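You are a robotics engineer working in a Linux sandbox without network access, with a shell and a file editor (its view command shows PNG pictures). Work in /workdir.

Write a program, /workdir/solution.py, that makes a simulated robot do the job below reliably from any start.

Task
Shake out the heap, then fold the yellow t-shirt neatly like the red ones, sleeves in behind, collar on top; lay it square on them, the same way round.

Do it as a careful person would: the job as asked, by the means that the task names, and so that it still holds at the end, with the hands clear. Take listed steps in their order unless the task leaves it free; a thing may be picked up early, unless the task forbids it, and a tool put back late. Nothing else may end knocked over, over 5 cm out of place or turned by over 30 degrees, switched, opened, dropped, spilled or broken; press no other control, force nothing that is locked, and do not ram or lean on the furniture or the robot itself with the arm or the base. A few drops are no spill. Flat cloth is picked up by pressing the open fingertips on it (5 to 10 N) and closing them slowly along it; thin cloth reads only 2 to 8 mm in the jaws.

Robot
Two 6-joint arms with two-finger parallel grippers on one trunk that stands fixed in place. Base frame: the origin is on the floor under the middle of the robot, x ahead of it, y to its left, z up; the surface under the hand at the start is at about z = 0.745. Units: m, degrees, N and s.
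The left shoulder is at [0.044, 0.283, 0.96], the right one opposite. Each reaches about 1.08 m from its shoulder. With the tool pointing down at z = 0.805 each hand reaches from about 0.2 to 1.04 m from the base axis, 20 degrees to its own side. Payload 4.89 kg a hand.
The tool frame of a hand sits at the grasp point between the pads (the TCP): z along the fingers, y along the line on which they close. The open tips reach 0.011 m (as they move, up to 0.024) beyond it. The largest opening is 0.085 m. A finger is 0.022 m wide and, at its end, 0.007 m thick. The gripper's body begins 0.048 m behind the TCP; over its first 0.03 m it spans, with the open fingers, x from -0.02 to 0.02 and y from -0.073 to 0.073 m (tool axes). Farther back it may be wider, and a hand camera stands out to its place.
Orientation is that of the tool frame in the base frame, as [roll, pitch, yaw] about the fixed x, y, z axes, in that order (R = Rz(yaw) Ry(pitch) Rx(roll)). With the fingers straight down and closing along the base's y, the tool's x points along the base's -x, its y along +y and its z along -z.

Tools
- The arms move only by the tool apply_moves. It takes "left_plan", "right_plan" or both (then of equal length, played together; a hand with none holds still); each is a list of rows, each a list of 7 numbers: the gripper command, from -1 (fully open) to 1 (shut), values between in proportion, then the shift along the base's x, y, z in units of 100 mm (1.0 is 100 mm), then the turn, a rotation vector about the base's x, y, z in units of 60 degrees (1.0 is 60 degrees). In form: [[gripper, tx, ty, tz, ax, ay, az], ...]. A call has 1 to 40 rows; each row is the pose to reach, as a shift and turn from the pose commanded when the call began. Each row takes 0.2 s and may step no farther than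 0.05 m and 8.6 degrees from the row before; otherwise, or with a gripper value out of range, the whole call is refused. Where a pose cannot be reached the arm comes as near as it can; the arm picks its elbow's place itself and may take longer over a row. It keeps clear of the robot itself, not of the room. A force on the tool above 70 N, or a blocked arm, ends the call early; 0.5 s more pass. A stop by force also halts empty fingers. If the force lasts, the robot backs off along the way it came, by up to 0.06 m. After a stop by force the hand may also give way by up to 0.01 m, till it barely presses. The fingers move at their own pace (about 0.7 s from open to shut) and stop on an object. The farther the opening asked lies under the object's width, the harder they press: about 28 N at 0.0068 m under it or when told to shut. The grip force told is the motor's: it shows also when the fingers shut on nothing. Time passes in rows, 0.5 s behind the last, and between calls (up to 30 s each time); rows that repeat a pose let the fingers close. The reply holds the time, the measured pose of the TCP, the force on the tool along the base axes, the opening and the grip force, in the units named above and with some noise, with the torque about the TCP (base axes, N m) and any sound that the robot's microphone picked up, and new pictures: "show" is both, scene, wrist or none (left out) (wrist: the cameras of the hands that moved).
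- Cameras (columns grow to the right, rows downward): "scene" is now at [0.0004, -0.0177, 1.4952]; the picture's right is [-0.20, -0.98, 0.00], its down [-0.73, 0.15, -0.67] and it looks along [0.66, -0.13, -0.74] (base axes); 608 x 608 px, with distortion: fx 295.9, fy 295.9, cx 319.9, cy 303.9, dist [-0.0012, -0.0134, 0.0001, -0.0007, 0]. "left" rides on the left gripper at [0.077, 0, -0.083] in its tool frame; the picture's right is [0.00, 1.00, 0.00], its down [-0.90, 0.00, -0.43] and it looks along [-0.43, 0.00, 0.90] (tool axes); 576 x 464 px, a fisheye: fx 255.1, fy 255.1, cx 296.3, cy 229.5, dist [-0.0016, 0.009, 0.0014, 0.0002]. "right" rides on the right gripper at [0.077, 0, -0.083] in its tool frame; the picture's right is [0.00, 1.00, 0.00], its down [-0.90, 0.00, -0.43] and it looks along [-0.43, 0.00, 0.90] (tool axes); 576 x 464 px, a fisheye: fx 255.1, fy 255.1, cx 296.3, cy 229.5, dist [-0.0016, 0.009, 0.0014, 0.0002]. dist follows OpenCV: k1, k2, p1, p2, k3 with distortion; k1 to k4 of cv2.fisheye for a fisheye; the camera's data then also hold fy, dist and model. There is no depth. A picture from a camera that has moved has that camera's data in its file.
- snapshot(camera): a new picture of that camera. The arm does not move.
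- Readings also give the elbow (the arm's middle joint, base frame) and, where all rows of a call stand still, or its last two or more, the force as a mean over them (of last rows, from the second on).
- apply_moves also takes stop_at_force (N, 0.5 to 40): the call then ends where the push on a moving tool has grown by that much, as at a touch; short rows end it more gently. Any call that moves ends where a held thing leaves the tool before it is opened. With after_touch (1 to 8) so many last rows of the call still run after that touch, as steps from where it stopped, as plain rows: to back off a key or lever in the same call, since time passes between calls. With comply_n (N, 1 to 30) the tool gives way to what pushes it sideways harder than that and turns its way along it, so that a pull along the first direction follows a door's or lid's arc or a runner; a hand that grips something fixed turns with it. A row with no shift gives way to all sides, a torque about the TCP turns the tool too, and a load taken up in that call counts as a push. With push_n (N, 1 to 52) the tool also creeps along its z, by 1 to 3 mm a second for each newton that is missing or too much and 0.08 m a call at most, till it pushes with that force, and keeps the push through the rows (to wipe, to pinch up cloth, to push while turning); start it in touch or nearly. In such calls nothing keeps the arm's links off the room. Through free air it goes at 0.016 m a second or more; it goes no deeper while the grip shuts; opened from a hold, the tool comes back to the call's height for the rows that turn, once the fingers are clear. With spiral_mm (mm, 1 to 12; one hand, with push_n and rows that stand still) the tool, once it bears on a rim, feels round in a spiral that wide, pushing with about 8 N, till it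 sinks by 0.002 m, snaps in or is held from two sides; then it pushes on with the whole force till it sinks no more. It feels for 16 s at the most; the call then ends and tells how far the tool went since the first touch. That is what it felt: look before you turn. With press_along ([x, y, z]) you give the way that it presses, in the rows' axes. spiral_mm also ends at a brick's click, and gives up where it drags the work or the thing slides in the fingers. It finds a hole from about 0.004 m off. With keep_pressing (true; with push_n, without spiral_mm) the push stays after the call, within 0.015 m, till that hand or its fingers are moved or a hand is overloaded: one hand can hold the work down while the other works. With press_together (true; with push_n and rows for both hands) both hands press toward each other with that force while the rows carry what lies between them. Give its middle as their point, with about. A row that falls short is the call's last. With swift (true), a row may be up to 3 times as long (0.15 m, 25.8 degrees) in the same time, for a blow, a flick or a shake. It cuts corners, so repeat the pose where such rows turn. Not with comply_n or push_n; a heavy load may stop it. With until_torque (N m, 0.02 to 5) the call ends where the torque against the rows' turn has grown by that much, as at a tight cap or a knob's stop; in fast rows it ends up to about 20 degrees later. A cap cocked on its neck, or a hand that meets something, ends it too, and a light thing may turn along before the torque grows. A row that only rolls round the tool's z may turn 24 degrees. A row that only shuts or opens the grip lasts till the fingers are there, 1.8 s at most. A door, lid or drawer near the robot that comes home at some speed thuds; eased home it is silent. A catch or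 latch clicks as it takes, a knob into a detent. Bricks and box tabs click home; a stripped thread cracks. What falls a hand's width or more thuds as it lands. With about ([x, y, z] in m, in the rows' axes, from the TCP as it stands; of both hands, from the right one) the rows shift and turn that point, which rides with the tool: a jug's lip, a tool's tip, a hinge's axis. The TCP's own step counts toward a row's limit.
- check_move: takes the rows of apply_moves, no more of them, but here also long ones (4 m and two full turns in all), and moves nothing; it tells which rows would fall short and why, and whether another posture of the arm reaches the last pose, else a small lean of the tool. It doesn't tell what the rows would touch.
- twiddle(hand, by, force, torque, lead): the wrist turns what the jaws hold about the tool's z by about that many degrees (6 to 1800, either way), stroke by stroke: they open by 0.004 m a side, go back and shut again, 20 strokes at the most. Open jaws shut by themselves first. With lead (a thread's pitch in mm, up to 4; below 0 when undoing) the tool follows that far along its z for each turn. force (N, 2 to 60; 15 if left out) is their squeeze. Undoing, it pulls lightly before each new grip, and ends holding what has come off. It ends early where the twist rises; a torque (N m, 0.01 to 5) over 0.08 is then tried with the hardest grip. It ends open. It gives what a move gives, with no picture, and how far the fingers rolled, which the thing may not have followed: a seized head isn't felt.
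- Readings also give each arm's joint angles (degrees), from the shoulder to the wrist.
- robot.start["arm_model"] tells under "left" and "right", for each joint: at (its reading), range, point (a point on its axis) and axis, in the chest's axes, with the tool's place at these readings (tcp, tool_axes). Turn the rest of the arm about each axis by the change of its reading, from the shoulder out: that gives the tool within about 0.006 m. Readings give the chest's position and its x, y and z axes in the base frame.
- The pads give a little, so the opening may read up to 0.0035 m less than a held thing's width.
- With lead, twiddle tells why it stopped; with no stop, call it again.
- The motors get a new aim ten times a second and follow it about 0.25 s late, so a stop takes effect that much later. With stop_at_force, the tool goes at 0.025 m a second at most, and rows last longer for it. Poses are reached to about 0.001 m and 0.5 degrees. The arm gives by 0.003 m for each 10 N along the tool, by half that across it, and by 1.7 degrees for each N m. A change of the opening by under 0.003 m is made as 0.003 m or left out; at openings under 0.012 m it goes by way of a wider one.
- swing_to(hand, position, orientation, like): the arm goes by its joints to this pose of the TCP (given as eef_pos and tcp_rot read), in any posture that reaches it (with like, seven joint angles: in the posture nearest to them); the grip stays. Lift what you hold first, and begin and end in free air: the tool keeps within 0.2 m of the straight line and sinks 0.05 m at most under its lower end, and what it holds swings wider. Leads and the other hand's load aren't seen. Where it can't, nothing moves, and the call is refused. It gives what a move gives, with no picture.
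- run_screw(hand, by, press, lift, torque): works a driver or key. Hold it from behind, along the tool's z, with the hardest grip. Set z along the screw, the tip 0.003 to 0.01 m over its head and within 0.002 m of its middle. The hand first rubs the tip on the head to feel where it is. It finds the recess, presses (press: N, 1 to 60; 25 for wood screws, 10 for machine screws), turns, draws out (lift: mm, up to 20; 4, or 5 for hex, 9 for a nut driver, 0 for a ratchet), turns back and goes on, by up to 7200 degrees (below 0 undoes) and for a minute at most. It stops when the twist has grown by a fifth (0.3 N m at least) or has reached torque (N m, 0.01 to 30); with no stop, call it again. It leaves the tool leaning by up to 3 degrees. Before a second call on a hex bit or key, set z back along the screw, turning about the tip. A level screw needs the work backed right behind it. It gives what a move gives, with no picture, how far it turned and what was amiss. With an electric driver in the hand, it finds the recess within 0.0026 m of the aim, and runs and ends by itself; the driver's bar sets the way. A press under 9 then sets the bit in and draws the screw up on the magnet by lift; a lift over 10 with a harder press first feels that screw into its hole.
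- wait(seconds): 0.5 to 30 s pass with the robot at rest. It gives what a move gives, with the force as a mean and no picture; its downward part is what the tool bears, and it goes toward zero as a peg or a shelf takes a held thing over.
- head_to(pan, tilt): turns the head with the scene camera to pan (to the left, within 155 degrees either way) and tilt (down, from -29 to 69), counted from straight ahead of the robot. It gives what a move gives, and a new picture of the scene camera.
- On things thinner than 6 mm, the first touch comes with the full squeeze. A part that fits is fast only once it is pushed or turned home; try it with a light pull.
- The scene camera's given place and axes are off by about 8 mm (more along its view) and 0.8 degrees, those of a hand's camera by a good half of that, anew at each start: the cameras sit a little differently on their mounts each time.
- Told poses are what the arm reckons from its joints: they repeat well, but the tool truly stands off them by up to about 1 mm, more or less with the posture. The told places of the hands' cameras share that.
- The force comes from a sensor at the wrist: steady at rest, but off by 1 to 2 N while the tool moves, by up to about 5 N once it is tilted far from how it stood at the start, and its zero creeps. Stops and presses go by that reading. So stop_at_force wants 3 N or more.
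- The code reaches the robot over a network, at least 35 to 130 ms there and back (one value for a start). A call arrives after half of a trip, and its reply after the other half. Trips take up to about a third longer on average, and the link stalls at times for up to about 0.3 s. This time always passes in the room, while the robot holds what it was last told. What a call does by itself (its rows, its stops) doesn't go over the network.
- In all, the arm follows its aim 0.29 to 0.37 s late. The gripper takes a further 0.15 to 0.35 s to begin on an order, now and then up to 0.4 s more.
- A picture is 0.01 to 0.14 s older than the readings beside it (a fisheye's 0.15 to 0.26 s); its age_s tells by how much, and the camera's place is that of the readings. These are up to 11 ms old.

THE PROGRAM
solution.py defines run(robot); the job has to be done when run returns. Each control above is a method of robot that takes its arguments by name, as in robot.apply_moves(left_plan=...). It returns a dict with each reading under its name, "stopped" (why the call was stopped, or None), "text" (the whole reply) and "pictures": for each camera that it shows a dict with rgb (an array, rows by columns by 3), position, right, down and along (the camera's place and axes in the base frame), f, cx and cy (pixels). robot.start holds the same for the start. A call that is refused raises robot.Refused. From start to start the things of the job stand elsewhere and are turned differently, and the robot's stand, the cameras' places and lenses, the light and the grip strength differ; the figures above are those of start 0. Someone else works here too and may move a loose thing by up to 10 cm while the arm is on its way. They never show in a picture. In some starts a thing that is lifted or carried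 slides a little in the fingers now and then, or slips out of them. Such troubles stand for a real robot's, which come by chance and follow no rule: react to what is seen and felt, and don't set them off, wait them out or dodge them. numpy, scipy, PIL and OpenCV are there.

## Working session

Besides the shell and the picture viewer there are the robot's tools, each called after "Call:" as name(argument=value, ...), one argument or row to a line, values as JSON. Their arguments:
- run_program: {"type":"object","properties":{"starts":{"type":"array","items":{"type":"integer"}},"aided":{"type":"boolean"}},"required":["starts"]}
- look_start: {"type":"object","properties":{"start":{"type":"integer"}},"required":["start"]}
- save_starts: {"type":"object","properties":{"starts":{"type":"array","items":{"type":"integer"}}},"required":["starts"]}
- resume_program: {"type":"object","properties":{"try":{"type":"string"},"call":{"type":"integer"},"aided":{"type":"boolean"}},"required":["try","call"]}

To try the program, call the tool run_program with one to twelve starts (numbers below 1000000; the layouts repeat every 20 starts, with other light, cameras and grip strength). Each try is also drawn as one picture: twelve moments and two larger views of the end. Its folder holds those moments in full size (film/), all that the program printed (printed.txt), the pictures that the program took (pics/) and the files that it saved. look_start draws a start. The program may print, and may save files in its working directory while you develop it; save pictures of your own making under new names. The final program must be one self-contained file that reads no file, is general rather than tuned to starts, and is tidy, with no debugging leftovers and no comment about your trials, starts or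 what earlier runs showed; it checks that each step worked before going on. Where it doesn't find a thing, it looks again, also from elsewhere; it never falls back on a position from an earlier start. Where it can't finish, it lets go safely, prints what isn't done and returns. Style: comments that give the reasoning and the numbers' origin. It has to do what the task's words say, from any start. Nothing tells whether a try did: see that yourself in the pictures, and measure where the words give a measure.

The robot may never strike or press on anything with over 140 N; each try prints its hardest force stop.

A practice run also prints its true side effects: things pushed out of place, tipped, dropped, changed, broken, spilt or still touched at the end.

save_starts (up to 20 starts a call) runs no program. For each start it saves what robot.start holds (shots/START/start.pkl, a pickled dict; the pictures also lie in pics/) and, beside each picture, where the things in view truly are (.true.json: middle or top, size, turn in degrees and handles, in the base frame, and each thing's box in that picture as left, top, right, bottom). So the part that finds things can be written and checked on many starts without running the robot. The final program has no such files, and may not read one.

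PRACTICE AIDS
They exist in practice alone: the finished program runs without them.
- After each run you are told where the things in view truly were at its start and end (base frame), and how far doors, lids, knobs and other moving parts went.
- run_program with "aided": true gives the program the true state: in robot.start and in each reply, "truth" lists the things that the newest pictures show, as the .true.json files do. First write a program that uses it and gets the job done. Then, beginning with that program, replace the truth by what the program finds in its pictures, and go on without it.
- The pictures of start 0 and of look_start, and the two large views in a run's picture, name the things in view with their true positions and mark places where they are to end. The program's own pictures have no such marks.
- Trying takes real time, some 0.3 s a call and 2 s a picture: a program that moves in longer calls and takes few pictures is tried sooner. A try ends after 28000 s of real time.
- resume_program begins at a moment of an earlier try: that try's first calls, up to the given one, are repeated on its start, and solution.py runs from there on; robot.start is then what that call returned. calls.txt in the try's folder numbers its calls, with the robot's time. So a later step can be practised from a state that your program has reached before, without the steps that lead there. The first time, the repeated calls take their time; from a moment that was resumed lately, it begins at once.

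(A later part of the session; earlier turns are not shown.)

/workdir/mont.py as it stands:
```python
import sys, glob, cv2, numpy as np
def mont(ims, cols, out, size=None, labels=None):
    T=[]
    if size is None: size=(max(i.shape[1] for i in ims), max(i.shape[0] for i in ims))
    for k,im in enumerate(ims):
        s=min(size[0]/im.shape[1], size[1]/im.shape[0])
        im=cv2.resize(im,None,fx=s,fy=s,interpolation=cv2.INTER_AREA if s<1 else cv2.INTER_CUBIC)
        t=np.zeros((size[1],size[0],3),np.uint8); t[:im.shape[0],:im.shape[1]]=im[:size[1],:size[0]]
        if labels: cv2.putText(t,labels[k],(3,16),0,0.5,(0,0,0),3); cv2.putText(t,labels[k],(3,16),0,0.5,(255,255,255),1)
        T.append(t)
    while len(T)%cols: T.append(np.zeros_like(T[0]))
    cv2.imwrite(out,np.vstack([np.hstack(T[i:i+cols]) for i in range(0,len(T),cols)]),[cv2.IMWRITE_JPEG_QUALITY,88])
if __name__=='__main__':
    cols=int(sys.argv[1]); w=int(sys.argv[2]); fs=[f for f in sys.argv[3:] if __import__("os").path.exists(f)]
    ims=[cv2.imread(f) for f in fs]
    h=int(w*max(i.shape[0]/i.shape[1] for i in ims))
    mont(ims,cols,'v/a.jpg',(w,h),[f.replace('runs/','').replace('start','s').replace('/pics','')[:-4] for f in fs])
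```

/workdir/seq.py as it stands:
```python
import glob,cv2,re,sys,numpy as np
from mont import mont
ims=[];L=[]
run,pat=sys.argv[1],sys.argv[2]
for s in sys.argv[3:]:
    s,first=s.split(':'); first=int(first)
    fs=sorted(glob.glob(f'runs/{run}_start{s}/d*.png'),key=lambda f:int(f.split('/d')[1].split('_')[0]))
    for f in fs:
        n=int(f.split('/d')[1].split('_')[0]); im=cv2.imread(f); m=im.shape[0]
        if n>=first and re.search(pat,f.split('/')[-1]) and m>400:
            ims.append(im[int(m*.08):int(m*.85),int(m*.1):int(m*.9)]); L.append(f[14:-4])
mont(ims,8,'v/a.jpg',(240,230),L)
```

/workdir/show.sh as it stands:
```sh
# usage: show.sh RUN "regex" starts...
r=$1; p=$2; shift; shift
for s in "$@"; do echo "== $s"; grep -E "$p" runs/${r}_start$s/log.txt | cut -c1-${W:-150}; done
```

View /workdir/v/a.jpg

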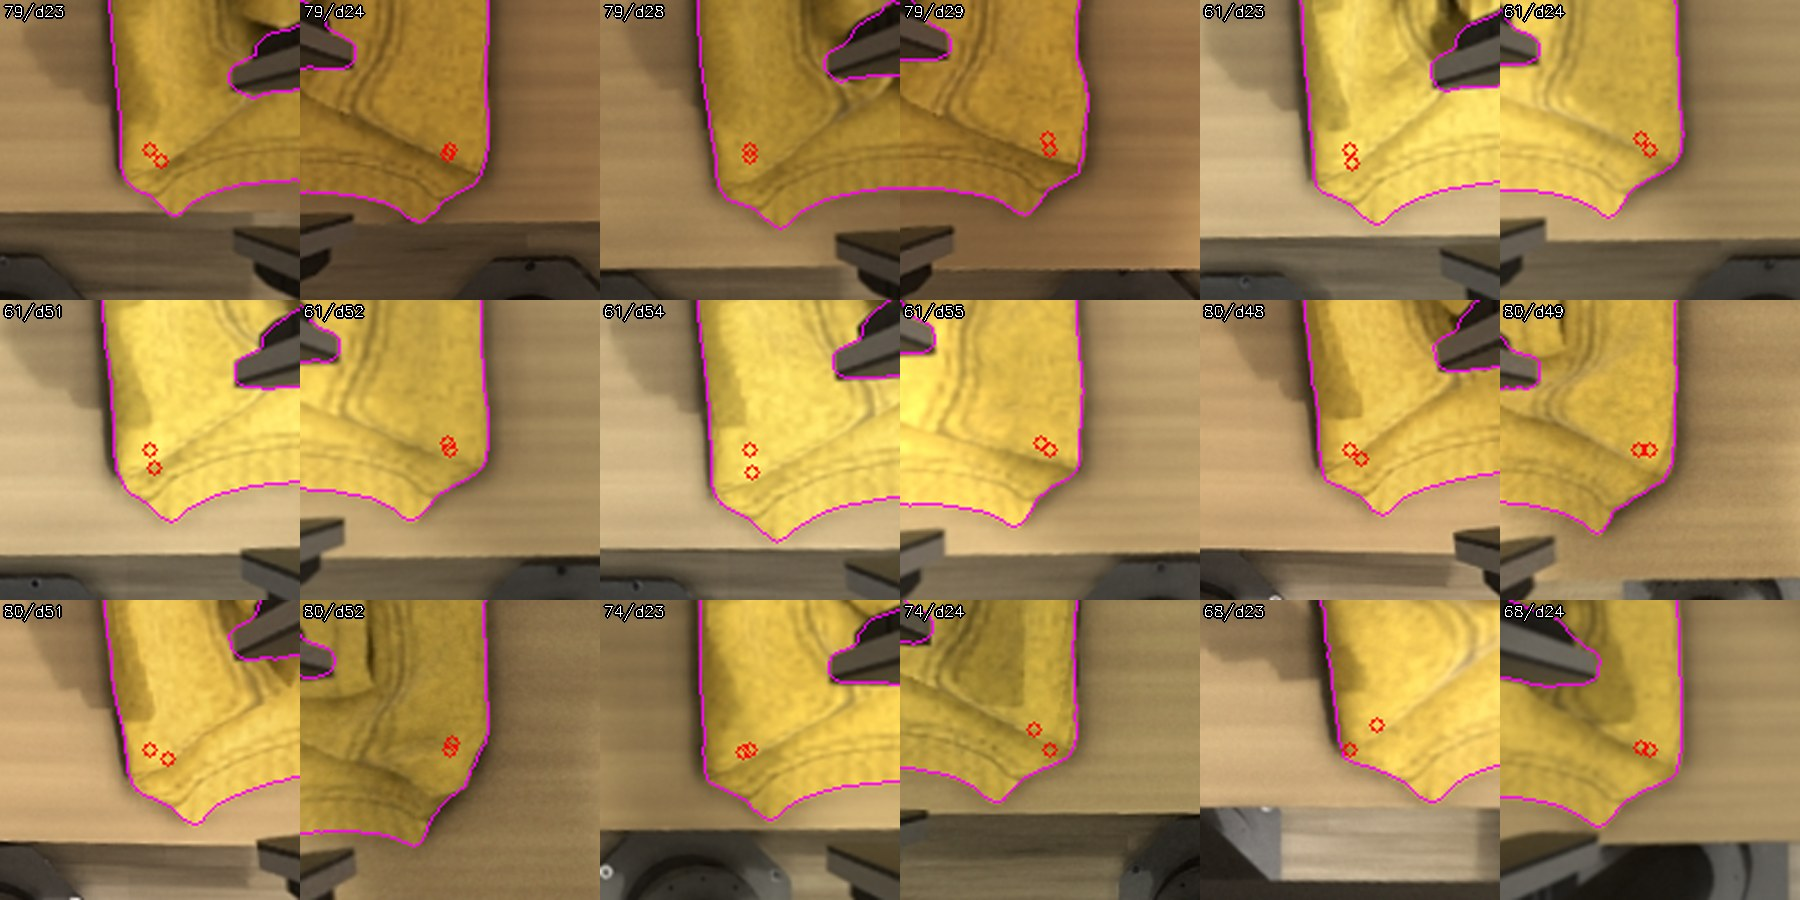

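```bash
cd /workdir; sed -n '/^def find_edge/,/^def /p' src/b_see.py; cat > sh_stat.py <<'EOF'
import sys,glob,cv2,re,numpy as np
from scipy import ndimage as ndi
rows=[]
for d in sorted(glob.glob('runs/0[23]*_start*')):
    if int(d[5:8])<28: continue
    try: log=open(d+'/log.txt').read().split('\n')
    except: continue
    fs=sorted(glob.glob(d+'/d*.png'),key=lambda f:int(f.split('/d')[1].split('_')[0]))
    pairs=[fs[i+1:i+3] for i,f in enumerate(fs) if f.endswith('fold_in_half.png') and i+2<len(fs) and fs[i+1].endswith('aim.png') and fs[i+2].endswith('aim.png')]
    ev=[]; step=None
    for i,l in enumerate(log):
        if l.startswith('STEP'): step=l.split()[1]
        if step=='fold_in_half' and l.startswith('  aim') and log[i+1].startswith('  aim'):
            a=[np.array(eval(x[6:])) for x in log[i:i+2]]
            w=None
            op=re.findall(r"\], (0\.\d+)\)",log[i+2])
            for m in log[i+2:i+10]:
                ww=[float(x) for x in re.findall(r"\], (0\.\d+)\)",m)]
                if len(ww)==2 and max(ww)<0.02: w=ww; break
            ev.append((a,w,op))
    if len(ev)!=len(pairs): continue
    for (a,w,op),pr in zip(ev,pairs):
        if not w: continue
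        for k in (0,1):
            im=cv2.imread(pr[k]).astype(int); m=im.shape[0]
            red=(im[...,2]==255)&(im[...,1]==0)&(im[...,0]==0)
            mag=(im[...,2]==255)&(im[...,1]==0)&(im[...,0]==255)
            c=np.array([m/2-a[k][1]*1000,m/2-a[k][0]*1000])
            ys,xs=np.nonzero(mag); x=(xs-c[0])*(-1 if k==0 else 1); y=ys-c[1]
            s=(abs(y+10)<2)&(x>0)&(x<40)
            if not s.any(): continue
            e=x[s].max()
            def yat(x0):
                s=(abs(x-x0)<1.1)&(y>-5)&(y<45)
                return y[s].max() if s.any() else np.nan
            s=(x>-25)&(x<e)&(y>0)&(y<45)
            rows.append((w[k],k,d[5:],float(op[k]),e,yat(e-5),yat(0),yat(-8),y[s].max(),x[s][y[s].argmax()]))
for r in sorted(rows): print("%.4f %s %-14s op %.3f edge %.0f corner %.0f at0 %.0f at-8 %.0f tip %.0f tipx %.0f"%(r[0],'LR'[r[1]],*r[2:])) if r[0]<0.0032 or r[0]>0.0066 else None
R=np.array([[r[0],r[1],*r[3:]] for r in rows]); print(len(R))
for k in (0,1):
    Q=R[(R[:,1]==k)&~np.isnan(R).any(1)]; print(np.round(Q.mean(0),4), [round(np.corrcoef(Q[:,0],Q[:,j])[0,1],2) for j in range(3,9)])
    for lo,hi in ((0,8),(8,10),(10,12),(12,14),(14,30)):
        s=(Q[:,4]>=lo)&(Q[:,4]<hi); print('  corner',lo,hi,s.sum(),np.sort(Q[s,0]*1000).round(1))
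EOF
python3 sh_stat.py
```

```text
def find_edge(cam, p, out, within, z=TOP):
    """How far beyond p the cloth ends along `out`, by a close view; None if not `within` that of p.

    Also whether the table shows beyond: if it does not, the fingers may hide the true edge.
    """
    view = View(cam, p, within, 0.001, z + 0.004, out)
    band = slice(view.n - 8, view.n + 9)
    covered = closed(opened(view.yellow, 2), 3)[:, band].mean(1) > 0.5
    if not covered.any() or covered[:6].any():
        return None, False
    row = covered.argmax()
    return (view.n - row) * view.res, view.wood[row - 6:row - 2, band].mean() > 0.5


def find_folded(view, mask):
0.0000 L 034_start61    op 0.041 edge 18 corner 10 at0 20 at-8 24 tip 24 tipx -6
0.0000 L 034_start80    op 0.041 edge 20 corner 10 at0 18 at-8 24 tip 24 tipx -8
0.0012 L 034_start79    op 0.040 edge 18 corner 12 at0 20 at-8 22 tip 24 tipx -4
0.0016 L 034_start61    op 0.040 edge 18 corner 12 at0 20 at-8 26 tip 26 tipx -10
0.0019 L 031_start21    op 0.040 edge 20 corner 12 at0 20 at-8 26 tip 26 tipx -8
0.0020 L 031_start69    op 0.040 edge 18 corner 14 at0 20 at-8 24 tip 36 tipx -20
0.0021 L 031_start38    op 0.041 edge 38 corner nan at0 20 at-8 18 tip 20 tipx 4
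0.0021 L 034_start209   op 0.040 edge 18 corner 14 at0 20 at-8 26 tip 30 tipx -14
0.0024 L 032_start52    op 0.040 edge 18 corner 16 at0 20 at-8 24 tip 34 tipx -20
0.0025 L 032_start78    op 0.041 edge 38 corner nan at0 18 at-8 16 tip 18 tipx 2
0.0025 R 033_start98    op 0.040 edge 16 corner 36 at0 38 at-8 42 tip 44 tipx -12
0.0026 L 031_start36    op 0.040 edge 32 corner -2 at0 18 at-8 18 tip 18 tipx 4
0.0026 L 032_start76    op 0.040 edge 40 corner -4 at0 18 at-8 16 tip 18 tipx 2
0.0028 L 031_start49    op 0.040 edge 18 corner 16 at0 20 at-8 26 tip 36 tipx -22
0.0029 L 032_start53    op 0.040 edge 20 corner 12 at0 20 at-8 26 tip 26 tipx -10
0.0029 L 034_start209   op 0.040 edge 18 corner 14 at0 18 at-8 22 tip 34 tipx -22
0.0029 L 034_start61    op 0.045 edge 18 corner 14 at0 22 at-8 30 tip 30 tipx -10
0.0029 L 034_start62    op 0.040 edge 18 corner 12 at0 20 at-8 26 tip 26 tipx -8
0.0029 R 034_start61    op 0.040 edge 18 corner 12 at0 20 at-8 28 tip 34 tipx -16
0.0031 L 032_start89    op 0.041 edge 18 corner 16 at0 20 at-8 26 tip 34 tipx -18
0.0031 L 034_start62    op 0.040 edge 18 corner 14 at0 20 at-8 26 tip 28 tipx -12
0.0068 R 029_start49    op 0.040 edge 20 corner 12 at0 20 at-8 22 tip 32 tipx -24
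0.0068 R 033_start59    op 0.040 edge 18 corner 14 at0 20 at-8 26 tip 32 tipx -16
0.0068 R 034_start80    op 0.045 edge 16 corner 10 at0 22 at-8 32 tip 44 tipx -20
104
[ 3.70000e-03  0.00000e+00  4.04000e-02  1.97245e+01  1.22755e+01
  1.99898e+01  2.49898e+01  2.92143e+01 -1.26429e+01] [np.float64(-0.13), np.float64(0.21), np.float64(0.3), np.float64(0.28), np.float64(0.27), np.float64(-0.2)]
  corner 0 8 0 []
  corner 8 10 3 [0.  3.3 6. ]
  corner 10 12 8 [0.  1.2 1.9 2.9 2.9 3.2 3.6 5.6]
  corner 12 14 16 [1.6 2.1 3.1 3.3 3.3 3.6 4.  4.  4.2 4.4 4.4 4.8 4.8 5.  6.5 6.5]
  corner 14 30 19 [2.  2.4 2.8 2.9 2.9 3.1 3.5 3.6 3.6 3.9 3.9 4.2 4.3 4.9 5.2 5.2 5.6 5.9
 6.5]
[ 4.80000e-03  1.00000e+00  4.05000e-02  1.72059e+01  1.48333e+01
  2.15000e+01  2.67941e+01  3.31078e+01 -1.68333e+01] [np.float64(0.08), np.float64(-0.22), np.float64(-0.16), np.float64(-0.05), np.float64(0.13), np.float64(-0.22)]
  corner 0 8 2 [3.6 4. ]
  corner 8 10 3 [3.2 3.6 6.8]
  corner 10 12 4 [4.  4.8 6.5 6.8]
  corner 12 14 20 [2.9 3.6 4.  4.  4.  4.  4.  4.1 4.4 4.5 4.7 4.8 4.8 4.9 5.  5.3 5.9 6.1
 6.4 6.8]
  corner 14 30 19 [3.5 3.6 4.  4.1 4.1 4.1 4.3 4.4 4.8 4.9 5.6 5.7 5.9 6.  6.3 6.4 6.4 6.5
 6.5]
```

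```bash
cd /workdir; python3 seq.py 034 "lay_flat" 74:1 79:1 61:1; W=230 sh show.sh 034 "^flat|  lay |SETBACK lay|^table" 74 79 61
```

```text
== 74
table [0.346, 0.316] 0.0
table [0.345, 0.321] 0.5 bias [0.001, -0.008] pile [0.619, -0.377]
  lay 0.516 0.486
flat [0.841, 0.094] [-1.0, 0.004] [0.353, 0.498] 0.177
  lay 0.52 0.49
flat [0.857, 0.119] [-1.0, 0.019] [0.353, 0.488] 0.172
SETBACK lay_flat Setback("a sleeve hangs far over the table's edge")
  lay 0.517 0.487
flat [0.842, 0.13] [-1.0, -0.019] [0.344, 0.484] 0.168
SETBACK lay_flat Setback("a sleeve hangs far over the table's edge")
  lay 0.518 0.488
flat [0.849, 0.116] [-1.0, 0.011] [0.342, 0.486] 0.169
SETBACK lay_flat Setback("a sleeve hangs far over the table's edge")
== 79
table [0.452, 0.125] 1.0
table [0.45, 0.118] 0.0 bias [0.003, -0.001] pile [0.694, -0.486]
  lay 0.508 0.478
flat [0.93, -0.109] [-1.0, -0.017] [0.347, 0.484] 0.169
  lay 0.508 0.478
flat [0.939, -0.074] [-1.0, -0.004] [0.342, 0.464] 0.159
SETBACK lay_flat Setback("a sleeve hangs far over the table's edge")
  lay 0.509 0.479
flat [0.94, -0.081] [-1.0, -0.024] [0.335, 0.468] 0.158
SETBACK lay_flat Setback("a sleeve hangs far over the table's edge")
  lay 0.508 0.478
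flat [0.932, -0.081] [-1.0, -0.025] [0.336, 0.462] 0.157
SETBACK lay_flat Setback("a sleeve hangs far over the table's edge")
  lay 0.506 0.476
== 61
table [0.45, 0.215] 0.5
table [0.446, 0.223] 0.5 bias [0.006, -0.004] pile [0.675, -0.449]
  lay 0.518 0.488
flat [0.942, 0.014] [-0.999, -0.048] [0.345, 0.49] 0.168
  lay 0.518 0.488
flat [0.957, -0.005] [-1.0, -0.021] [0.354, 0.49] 0.174
  lay 0.518 0.488
flat [0.947, 0.023] [-1.0, 0.001] [0.348, 0.48] 0.166
SETBACK lay_flat Setback("a sleeve hangs far over the table's edge")
  lay 0.517 0.487
flat [0.941, 0.033] [-0.999, -0.051] [0.337, 0.477] 0.162
```

View /workdir/v/a.jpg

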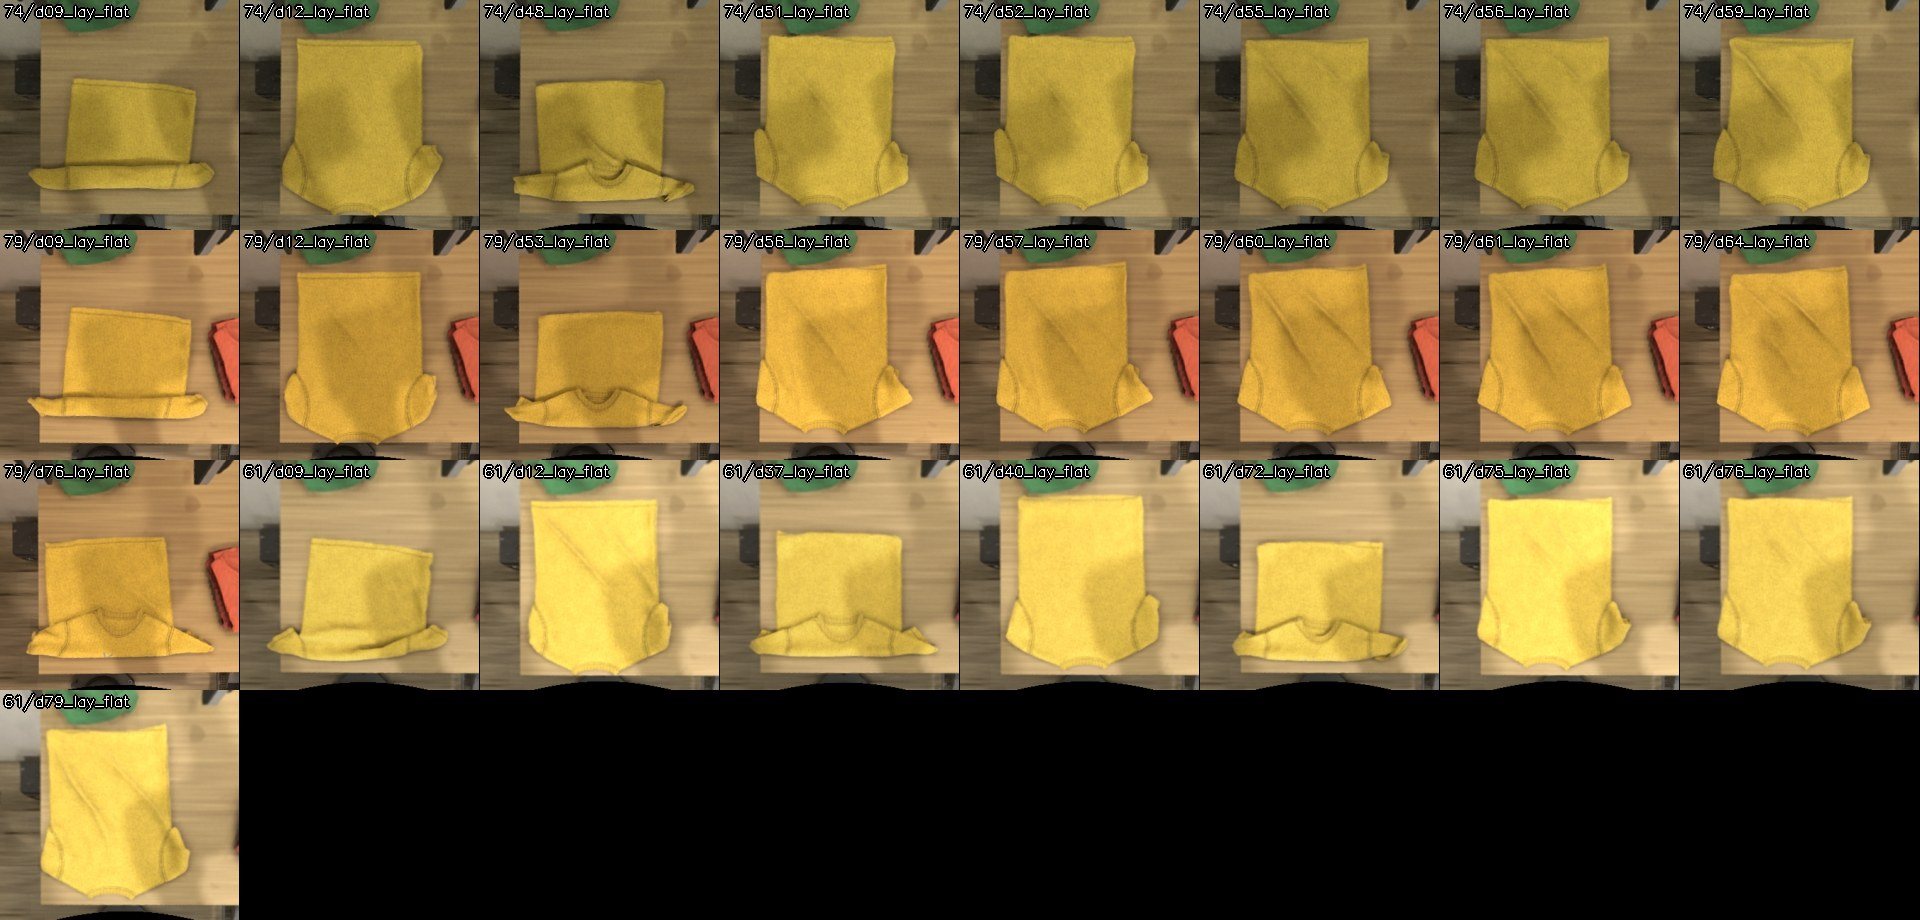

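```bash
cd /workdir; for t in 79.3 506.3; do sed -n "/STEP lay_flat $t/,/^flat/p" runs/034_start79/log.txt | cut -c1-200 | grep -v "^TRUTH"; done; sed -n "/STEP lay_flat 506.3/,/^flat/p" runs/034_start79/log.txt | grep TRUTH | cut -c1-250
```

```text
STEP lay_flat 79.3
  choice 0.028 0.004 ['left', 'right'] {} skew 0.0
  lay 0.508 0.478
   mv29 t=84.2 r=422 12 ('l', [0.8261, 0.0124, 0.8435], [0, 0], [-0.9, 0.2, 0.7], 0.0348) ('r', [0.796, -0.3002, 0.843], [0, 0], [0.2, 0.2, 0.7], 0.0355)   RED [0.693, -0.485]
  aim [0.001, 0.002]
  aim [-0.003, 0.0]
   mv30 t=86.2 r=423 2 ('l', [0.8273, 0.0141, 0.7985], [0, 0], [-0.3, -0.1, 0.5], 0.0348) ('r', [0.7928, -0.3003, 0.7988], [0, 0], [-0.3, 0.6, 1.0], 0.0355)   RED [0.693, -0.485]
   mv31 t=88.0 r=430 2 ('l', [0.8276, 0.0141, 0.771], [0, 0], [-1.1, 0.9, 5.3], 0.0348) ('r', [0.7925, -0.3003, 0.77], [0, 0], [-1.2, 0.1, 4.2], 0.0355)   RED [0.693, -0.485]
   mv32 t=88.9 r=436 1 ('l', [0.8277, 0.014, 0.7709], [0, 0], [-1.6, 1.0, 5.8], 0.0348) ('r', [0.7927, -0.3002, 0.7698], [0, 0], [-2.0, -0.3, 6.4], 0.0355)   RED [0.693, -0.485]
   mv33 t=94.6 r=477 1 ('l', [0.8277, 0.0132, 0.772], [0, 0], [0.3, -1.6, 6.6], 0.0043) ('r', [0.7933, -0.2995, 0.7713], [0, 0], [-0.4, 2.1, 8.2], 0.0029)   RED [0.693, -0.485]
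   mv34 t=98.4 r=502 14 ('l', [0.6654, 0.044, 1.3027], [11, -11], [-0.2, 0.7, 0.7], 0.0029) ('r', [0.6672, -0.2645, 1.3028], [6, 6], [-0.4, 1.3, 0.1], 0.0029)  
   mv35 t=101.0 r=519 9 ('l', [0.6655, 0.0443, 1.3013], [11, -11], [0.1, -0.4, 0.0], 0.0029) ('r', [0.6674, -0.2647, 1.3029], [6, 6], [0.0, 0.5, 0.3], 0.0029)  
   mv36 t=107.3 r=553 27 ('l', [0.9216, 0.0396, 0.7759], [16, 0], [-1.1, 0.1, 0.7], 0.0029) ('r', [0.9277, -0.2623, 0.7765], [0, 0], [0.5, 1.2, 0.3], 0.0029)   RED [0.693, -0.485]
   mv37 t=108.8 r=561 1 ('l', [0.9217, 0.0397, 0.777], [16, 0], [-0.9, 0.8, 0.5], 0.0248) ('r', [0.9277, -0.2624, 0.7752], [0, 0], [0.2, 0.0, 0.2], 0.0248)   RED [0.693, -0.485]
   mv38 t=110.1 r=567 3 ('l', [0.9181, 0.0945, 0.7874], [25, 0], [-0.6, 0.7, 0.3], 0.0248) ('r', [0.9276, -0.3179, 0.7858], [0, 0], [-0.3, 0.5, 0.0], 0.0248)   RED [0.693, -0.485]
   mv39 t=114.1 r=571 16 ('l', [0.6002, 0.2381, 1.0928], [0, 0], [-0.2, 0.2, -0.6], 0.0852) ('r', [0.7249, -0.1117, 1.1436], [0, 0], [-0.1, 0.0, 0.3], 0.0852)  
flat [0.93, -0.109] [-1.0, -0.017] [0.347, 0.484] 0.169
STEP lay_flat 506.3
   mv195 t=507.9 r=3240 1 ('l', [0.5993, 0.2383, 1.0926], [0, 0], [-0.2, -0.5, 0.0], 0.0848) ('r', [0.7252, -0.1119, 1.1432], [0, 0], [-0.2, 0.4, 0.8], 0.0852)  
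  choice 0.1 0.025 ['left', 'right'] {} skew 0.0
  lay 0.509 0.479
   mv196 t=511.9 r=3245 12 ('l', [0.9109, 0.0811, 0.8396], [25, 0], [-0.8, 0.6, 0.3], 0.0404) ('r', [0.9395, -0.226, 0.8431], [8, 0], [-0.1, 0.6, 0.6], 0.0396)   RED [0.693, -0.485]
  aim [0.01, -0.001]
  aim [0.007, -0.001]
   mv197 t=512.8 r=3246 1 ('l', [0.9229, 0.0796, 0.8002], [20, 1], [-1.6, 0.9, 0.7], 0.0408) ('r', [0.9482, -0.2256, 0.8009], [5, 0], [-0.5, 0.9, 2.6], 0.0396)   RED [0.693, -0.485]
   mv198 t=515.1 r=3253 2 ('l', [0.9237, 0.0796, 0.7742], [20, 1], [-0.9, 0.9, 2.4], 0.0408) ('r', [0.9478, -0.2265, 0.7705], [5, 1], [-1.2, 0.0, 2.8], 0.0396) stopped in row 2 (left hand): the force 
   mv199 t=515.9 r=3257 1 ('l', [0.9232, 0.0796, 0.7738], [20, 1], [-0.5, 1.3, 4.5], 0.0408) ('r', [0.9478, -0.2265, 0.7703], [5, 1], [-1.3, -0.2, 4.4], 0.04)   RED [0.693, -0.485]
   mv200 t=517.6 r=3267 1 ('l', [0.9232, 0.0788, 0.7748], [20, 1], [-1.2, -0.4, 5.8], 0.0048) ('r', [0.948, -0.2251, 0.7721], [5, 1], [-0.6, 3.4, 6.8], 0.0032)   RED [0.693, -0.485]
   mv201 t=521.8 r=3299 17 ('l', [0.6653, 0.0394, 1.3012], [11, -11], [-0.3, -1.3, 0.0], 0.0043) ('r', [0.6681, -0.2611, 1.3026], [6, 6], [-0.7, 0.6, 0.7], 0.0032)  
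   mv202 t=525.1 r=3322 9 ('l', [0.6648, 0.0393, 1.3019], [11, -11], [-0.6, -1.1, 0.0], 0.0048) ('r', [0.6682, -0.2606, 1.3023], [6, 6], [-0.5, 0.1, -0.1], 0.0032)  
   mv203 t=531.6 r=3365 27 ('l', [0.9213, 0.0352, 0.7751], [16, 0], [-0.9, -0.8, 1.2], 0.0048) ('r', [0.9287, -0.2587, 0.7747], [0, 0], [-0.7, 0.3, 1.1], 0.0032)   RED [0.693, -0.485]
   mv204 t=533.9 r=3378 1 ('l', [0.9223, 0.035, 0.7757], [16, 0], [-0.9, -0.2, 0.4], 0.0248) ('r', [0.9288, -0.2585, 0.7752], [0, 0], [-0.1, -0.7, 0.6], 0.0252)   RED [0.693, -0.485]
   mv205 t=535.2 r=3386 3 ('l', [0.9184, 0.0901, 0.785], [25, 0], [-1.0, 0.3, 0.0], 0.0248) ('r', [0.9289, -0.3135, 0.7864], [0, 0], [-0.2, -0.3, 0.5], 0.0252)   RED [0.693, -0.485]
   mv206 t=540.1 r=3393 16 ('l', [0.6, 0.2388, 1.0919], [0, 0], [-1.2, -0.6, 0.4], 0.0848) ('r', [0.7267, -0.1131, 1.1421], [0, 0], [-0.6, -0.1, 1.0], 0.0852)  
flat [0.94, -0.081] [-1.0, -0.024] [0.335, 0.468] 0.158
TRUTH lay_flat open 0.88 top 0.775 [[0.9, 0.094, 0.746], [0.956, -0.234, 0.747], [0.58, -0.298, 0.746], [0.589, 0.056, 0.747]] [0.492, -0.069, 0.747] box [[0.556, 0.121, 0.752], [0.576, -0.312, 0.765], [0.96, -0.24, 0.753], [0.929, 0.102, 0.75]]
TRUTH lay_flat open 0.87 top 0.767 [[0.89, 0.083, 0.747], [0.951, -0.233, 0.747], [0.559, -0.279, 0.748], [0.583, 0.057, 0.746]] [0.487, -0.079, 0.747] box [[0.565, 0.122, 0.753], [0.56, -0.312, 0.752], [0.955, -0.238, 0.756], [0.919, 0.095, 0.749]]
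```

```bash
cd /workdir; python3 - <<'EOF'
import cv2,glob
from mont import mont
ims=[];L=[]
for s,ns in ((79,(10,11,54,55,58,59,62,63)),(74,(10,11,49,50,53,54,57,58)),(61,(10,11,38,39,73,74,77,78))):
    for n in ns:
        f=glob.glob(f'runs/034_start{s}/d{n:02d}_*.png')[0]; im=cv2.imread(f); m=im.shape[0]; c=m//8
        ims.append(im[c:m-c,c:m-c]); L.append(f[14:-4])
mont(ims,8,'v/a.jpg',(240,240),L)
EOF
for s in 74 61; do grep -E "TRUTH (lay_flat|fold_left)" runs/034_start$s/log.txt | cut -c1-170; done
```

```text
TRUTH lay_flat open 0.61 top 0.793 [[0.725, 0.226, 0.747], [0.685, -0.103, 0.754], [0.457, -0.146, 0.746], [0.457, 0.353, 0.738]] [0.458, 0.095, 0.747] box [[0.457, 0.353
TRUTH lay_flat open 0.93 top 0.772 [[0.842, 0.269, 0.747], [0.817, -0.059, 0.754], [0.495, -0.088, 0.746], [0.477, 0.251, 0.746]] [0.363, 0.107, 0.747] box [[0.437, 0.308
TRUTH fold_left_side open 0.93 top 0.772 [[0.842, 0.269, 0.747], [0.817, -0.059, 0.754], [0.495, -0.088, 0.746], [0.477, 0.251, 0.746]] [0.363, 0.107, 0.747] box [[0.437,
TRUTH fold_left_side open 0.93 top 0.772 [[0.842, 0.269, 0.747], [0.817, -0.059, 0.754], [0.495, -0.088, 0.746], [0.477, 0.251, 0.746]] [0.363, 0.107, 0.747] box [[0.437,
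TRUTH fold_left_side open 0.72 top 0.778 [[0.831, 0.131, 0.761], [0.821, -0.045, 0.753], [0.498, -0.088, 0.746], [0.463, 0.166, 0.764]] [0.366, 0.112, 0.747] box [[0.368,
TRUTH lay_flat open 0.67 top 0.777 [[0.685, 0.266, 0.749], [0.712, -0.068, 0.747], [0.44, -0.147, 0.763], [0.452, 0.333, 0.753]] [0.485, 0.067, 0.753] box [[0.407, 0.329,
TRUTH lay_flat open 0.91 top 0.773 [[0.835, 0.293, 0.747], [0.839, -0.039, 0.747], [0.479, -0.067, 0.746], [0.518, 0.265, 0.746]] [0.387, 0.138, 0.747] box [[0.466, 0.325
TRUTH lay_flat open 0.91 top 0.773 [[0.835, 0.293, 0.747], [0.839, -0.039, 0.747], [0.479, -0.067, 0.746], [0.518, 0.265, 0.746]] [0.387, 0.138, 0.747] box [[0.466, 0.325
TRUTH lay_flat open 0.9 top 0.77 [[0.821, 0.301, 0.747], [0.841, -0.029, 0.747], [0.481, -0.062, 0.746], [0.484, 0.264, 0.746]] [0.381, 0.136, 0.747] box [[0.451, 0.326, 
TRUTH lay_flat open 0.9 top 0.77 [[0.821, 0.301, 0.747], [0.841, -0.029, 0.747], [0.481, -0.062, 0.746], [0.484, 0.264, 0.746]] [0.381, 0.136, 0.747] box [[0.451, 0.326, 
TRUTH lay_flat open 0.9 top 0.77 [[0.835, 0.286, 0.747], [0.839, -0.048, 0.747], [0.48, -0.061, 0.746], [0.495, 0.28, 0.746]] [0.386, 0.136, 0.747] box [[0.431, -0.075, 0
TRUTH lay_flat open 0.66 top 0.778 [[0.827, 0.13, 0.747], [0.778, -0.208, 0.755], [0.55, -0.246, 0.746], [0.518, 0.254, 0.728]] [0.563, -0.003, 0.747] box [[0.533, -0.241
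TRUTH lay_flat open 0.9 top 0.784 [[0.939, 0.176, 0.747], [0.94, -0.164, 0.756], [0.59, -0.178, 0.746], [0.615, 0.151, 0.747]] [0.466, 0.004, 0.747] box [[0.522, 0.174, 0
TRUTH fold_left_side open 0.9 top 0.784 [[0.939, 0.176, 0.747], [0.94, -0.164, 0.756], [0.59, -0.178, 0.746], [0.615, 0.151, 0.747]] [0.466, 0.004, 0.747] box [[0.522, 0.
TRUTH fold_left_side open 0.9 top 0.784 [[0.939, 0.176, 0.747], [0.94, -0.164, 0.756], [0.59, -0.178, 0.746], [0.615, 0.151, 0.747]] [0.466, 0.004, 0.747] box [[0.522, 0.
TRUTH fold_left_side open 0.7 top 0.784 [[0.932, 0.06, 0.757], [0.946, -0.147, 0.755], [0.592, -0.178, 0.746], [0.613, 0.055, 0.779]] [0.47, 0.012, 0.747] box [[0.472, 0.
TRUTH lay_flat open 0.71 top 0.771 [[0.847, 0.157, 0.749], [0.82, -0.158, 0.747], [0.523, -0.279, 0.758], [0.534, 0.254, 0.731]] [0.605, -0.01, 0.751] box [[0.521, 0.259,
TRUTH lay_flat open 0.93 top 0.774 [[0.94, 0.148, 0.747], [0.941, -0.175, 0.747], [0.593, -0.176, 0.746], [0.593, 0.156, 0.746]] [0.479, -0.019, 0.747] box [[0.543, 0.187
TRUTH fold_left_side open 0.93 top 0.774 [[0.94, 0.148, 0.747], [0.941, -0.175, 0.747], [0.593, -0.176, 0.746], [0.593, 0.156, 0.746]] [0.479, -0.019, 0.747] box [[0.543,
TRUTH fold_left_side open 0.93 top 0.774 [[0.94, 0.148, 0.747], [0.941, -0.175, 0.747], [0.593, -0.176, 0.746], [0.593, 0.156, 0.746]] [0.479, -0.019, 0.747] box [[0.543,
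TRUTH fold_left_side open 0.68 top 0.787 [[0.944, 0.031, 0.778], [0.94, -0.16, 0.747], [0.594, -0.175, 0.746], [0.592, 0.02, 0.77]] [0.48, -0.009, 0.747] box [[0.476, 0.0
TRUTH lay_flat open 0.68 top 0.777 [[0.793, 0.142, 0.748], [0.814, -0.179, 0.75], [0.548, -0.249, 0.762], [0.536, 0.248, 0.722]] [0.591, -0.008, 0.751] box [[0.504, 0.246
TRUTH lay_flat open 0.9 top 0.782 [[0.924, 0.176, 0.747], [0.948, -0.15, 0.747], [0.608, -0.194, 0.746], [0.592, 0.157, 0.746]] [0.483, 0.029, 0.747] box [[0.554, 0.219, 
TRUTH lay_flat open 0.9 top 0.782 [[0.924, 0.176, 0.747], [0.948, -0.15, 0.747], [0.608, -0.194, 0.746], [0.592, 0.157, 0.746]] [0.483, 0.029, 0.747] box [[0.554, 0.219, 
TRUTH lay_flat open 0.88 top 0.782 [[0.922, 0.175, 0.747], [0.952, -0.135, 0.751], [0.608, -0.176, 0.746], [0.59, 0.15, 0.746]] [0.481, 0.017, 0.747] box [[0.547, 0.209, 
TRUTH fold_left_side open 0.88 top 0.782 [[0.922, 0.175, 0.747], [0.952, -0.135, 0.751], [0.608, -0.176, 0.746], [0.59, 0.15, 0.746]] [0.481, 0.017, 0.747] box [[0.547, 0
TRUTH fold_left_side open 0.88 top 0.782 [[0.922, 0.175, 0.747], [0.952, -0.135, 0.751], [0.608, -0.176, 0.746], [0.59, 0.15, 0.746]] [0.481, 0.017, 0.747] box [[0.547, 0
TRUTH fold_left_side open 0.71 top 0.783 [[0.923, 0.129, 0.753], [0.956, -0.131, 0.754], [0.61, -0.175, 0.746], [0.573, 0.098, 0.762]] [0.485, 0.026, 0.747] box [[0.469, 
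```

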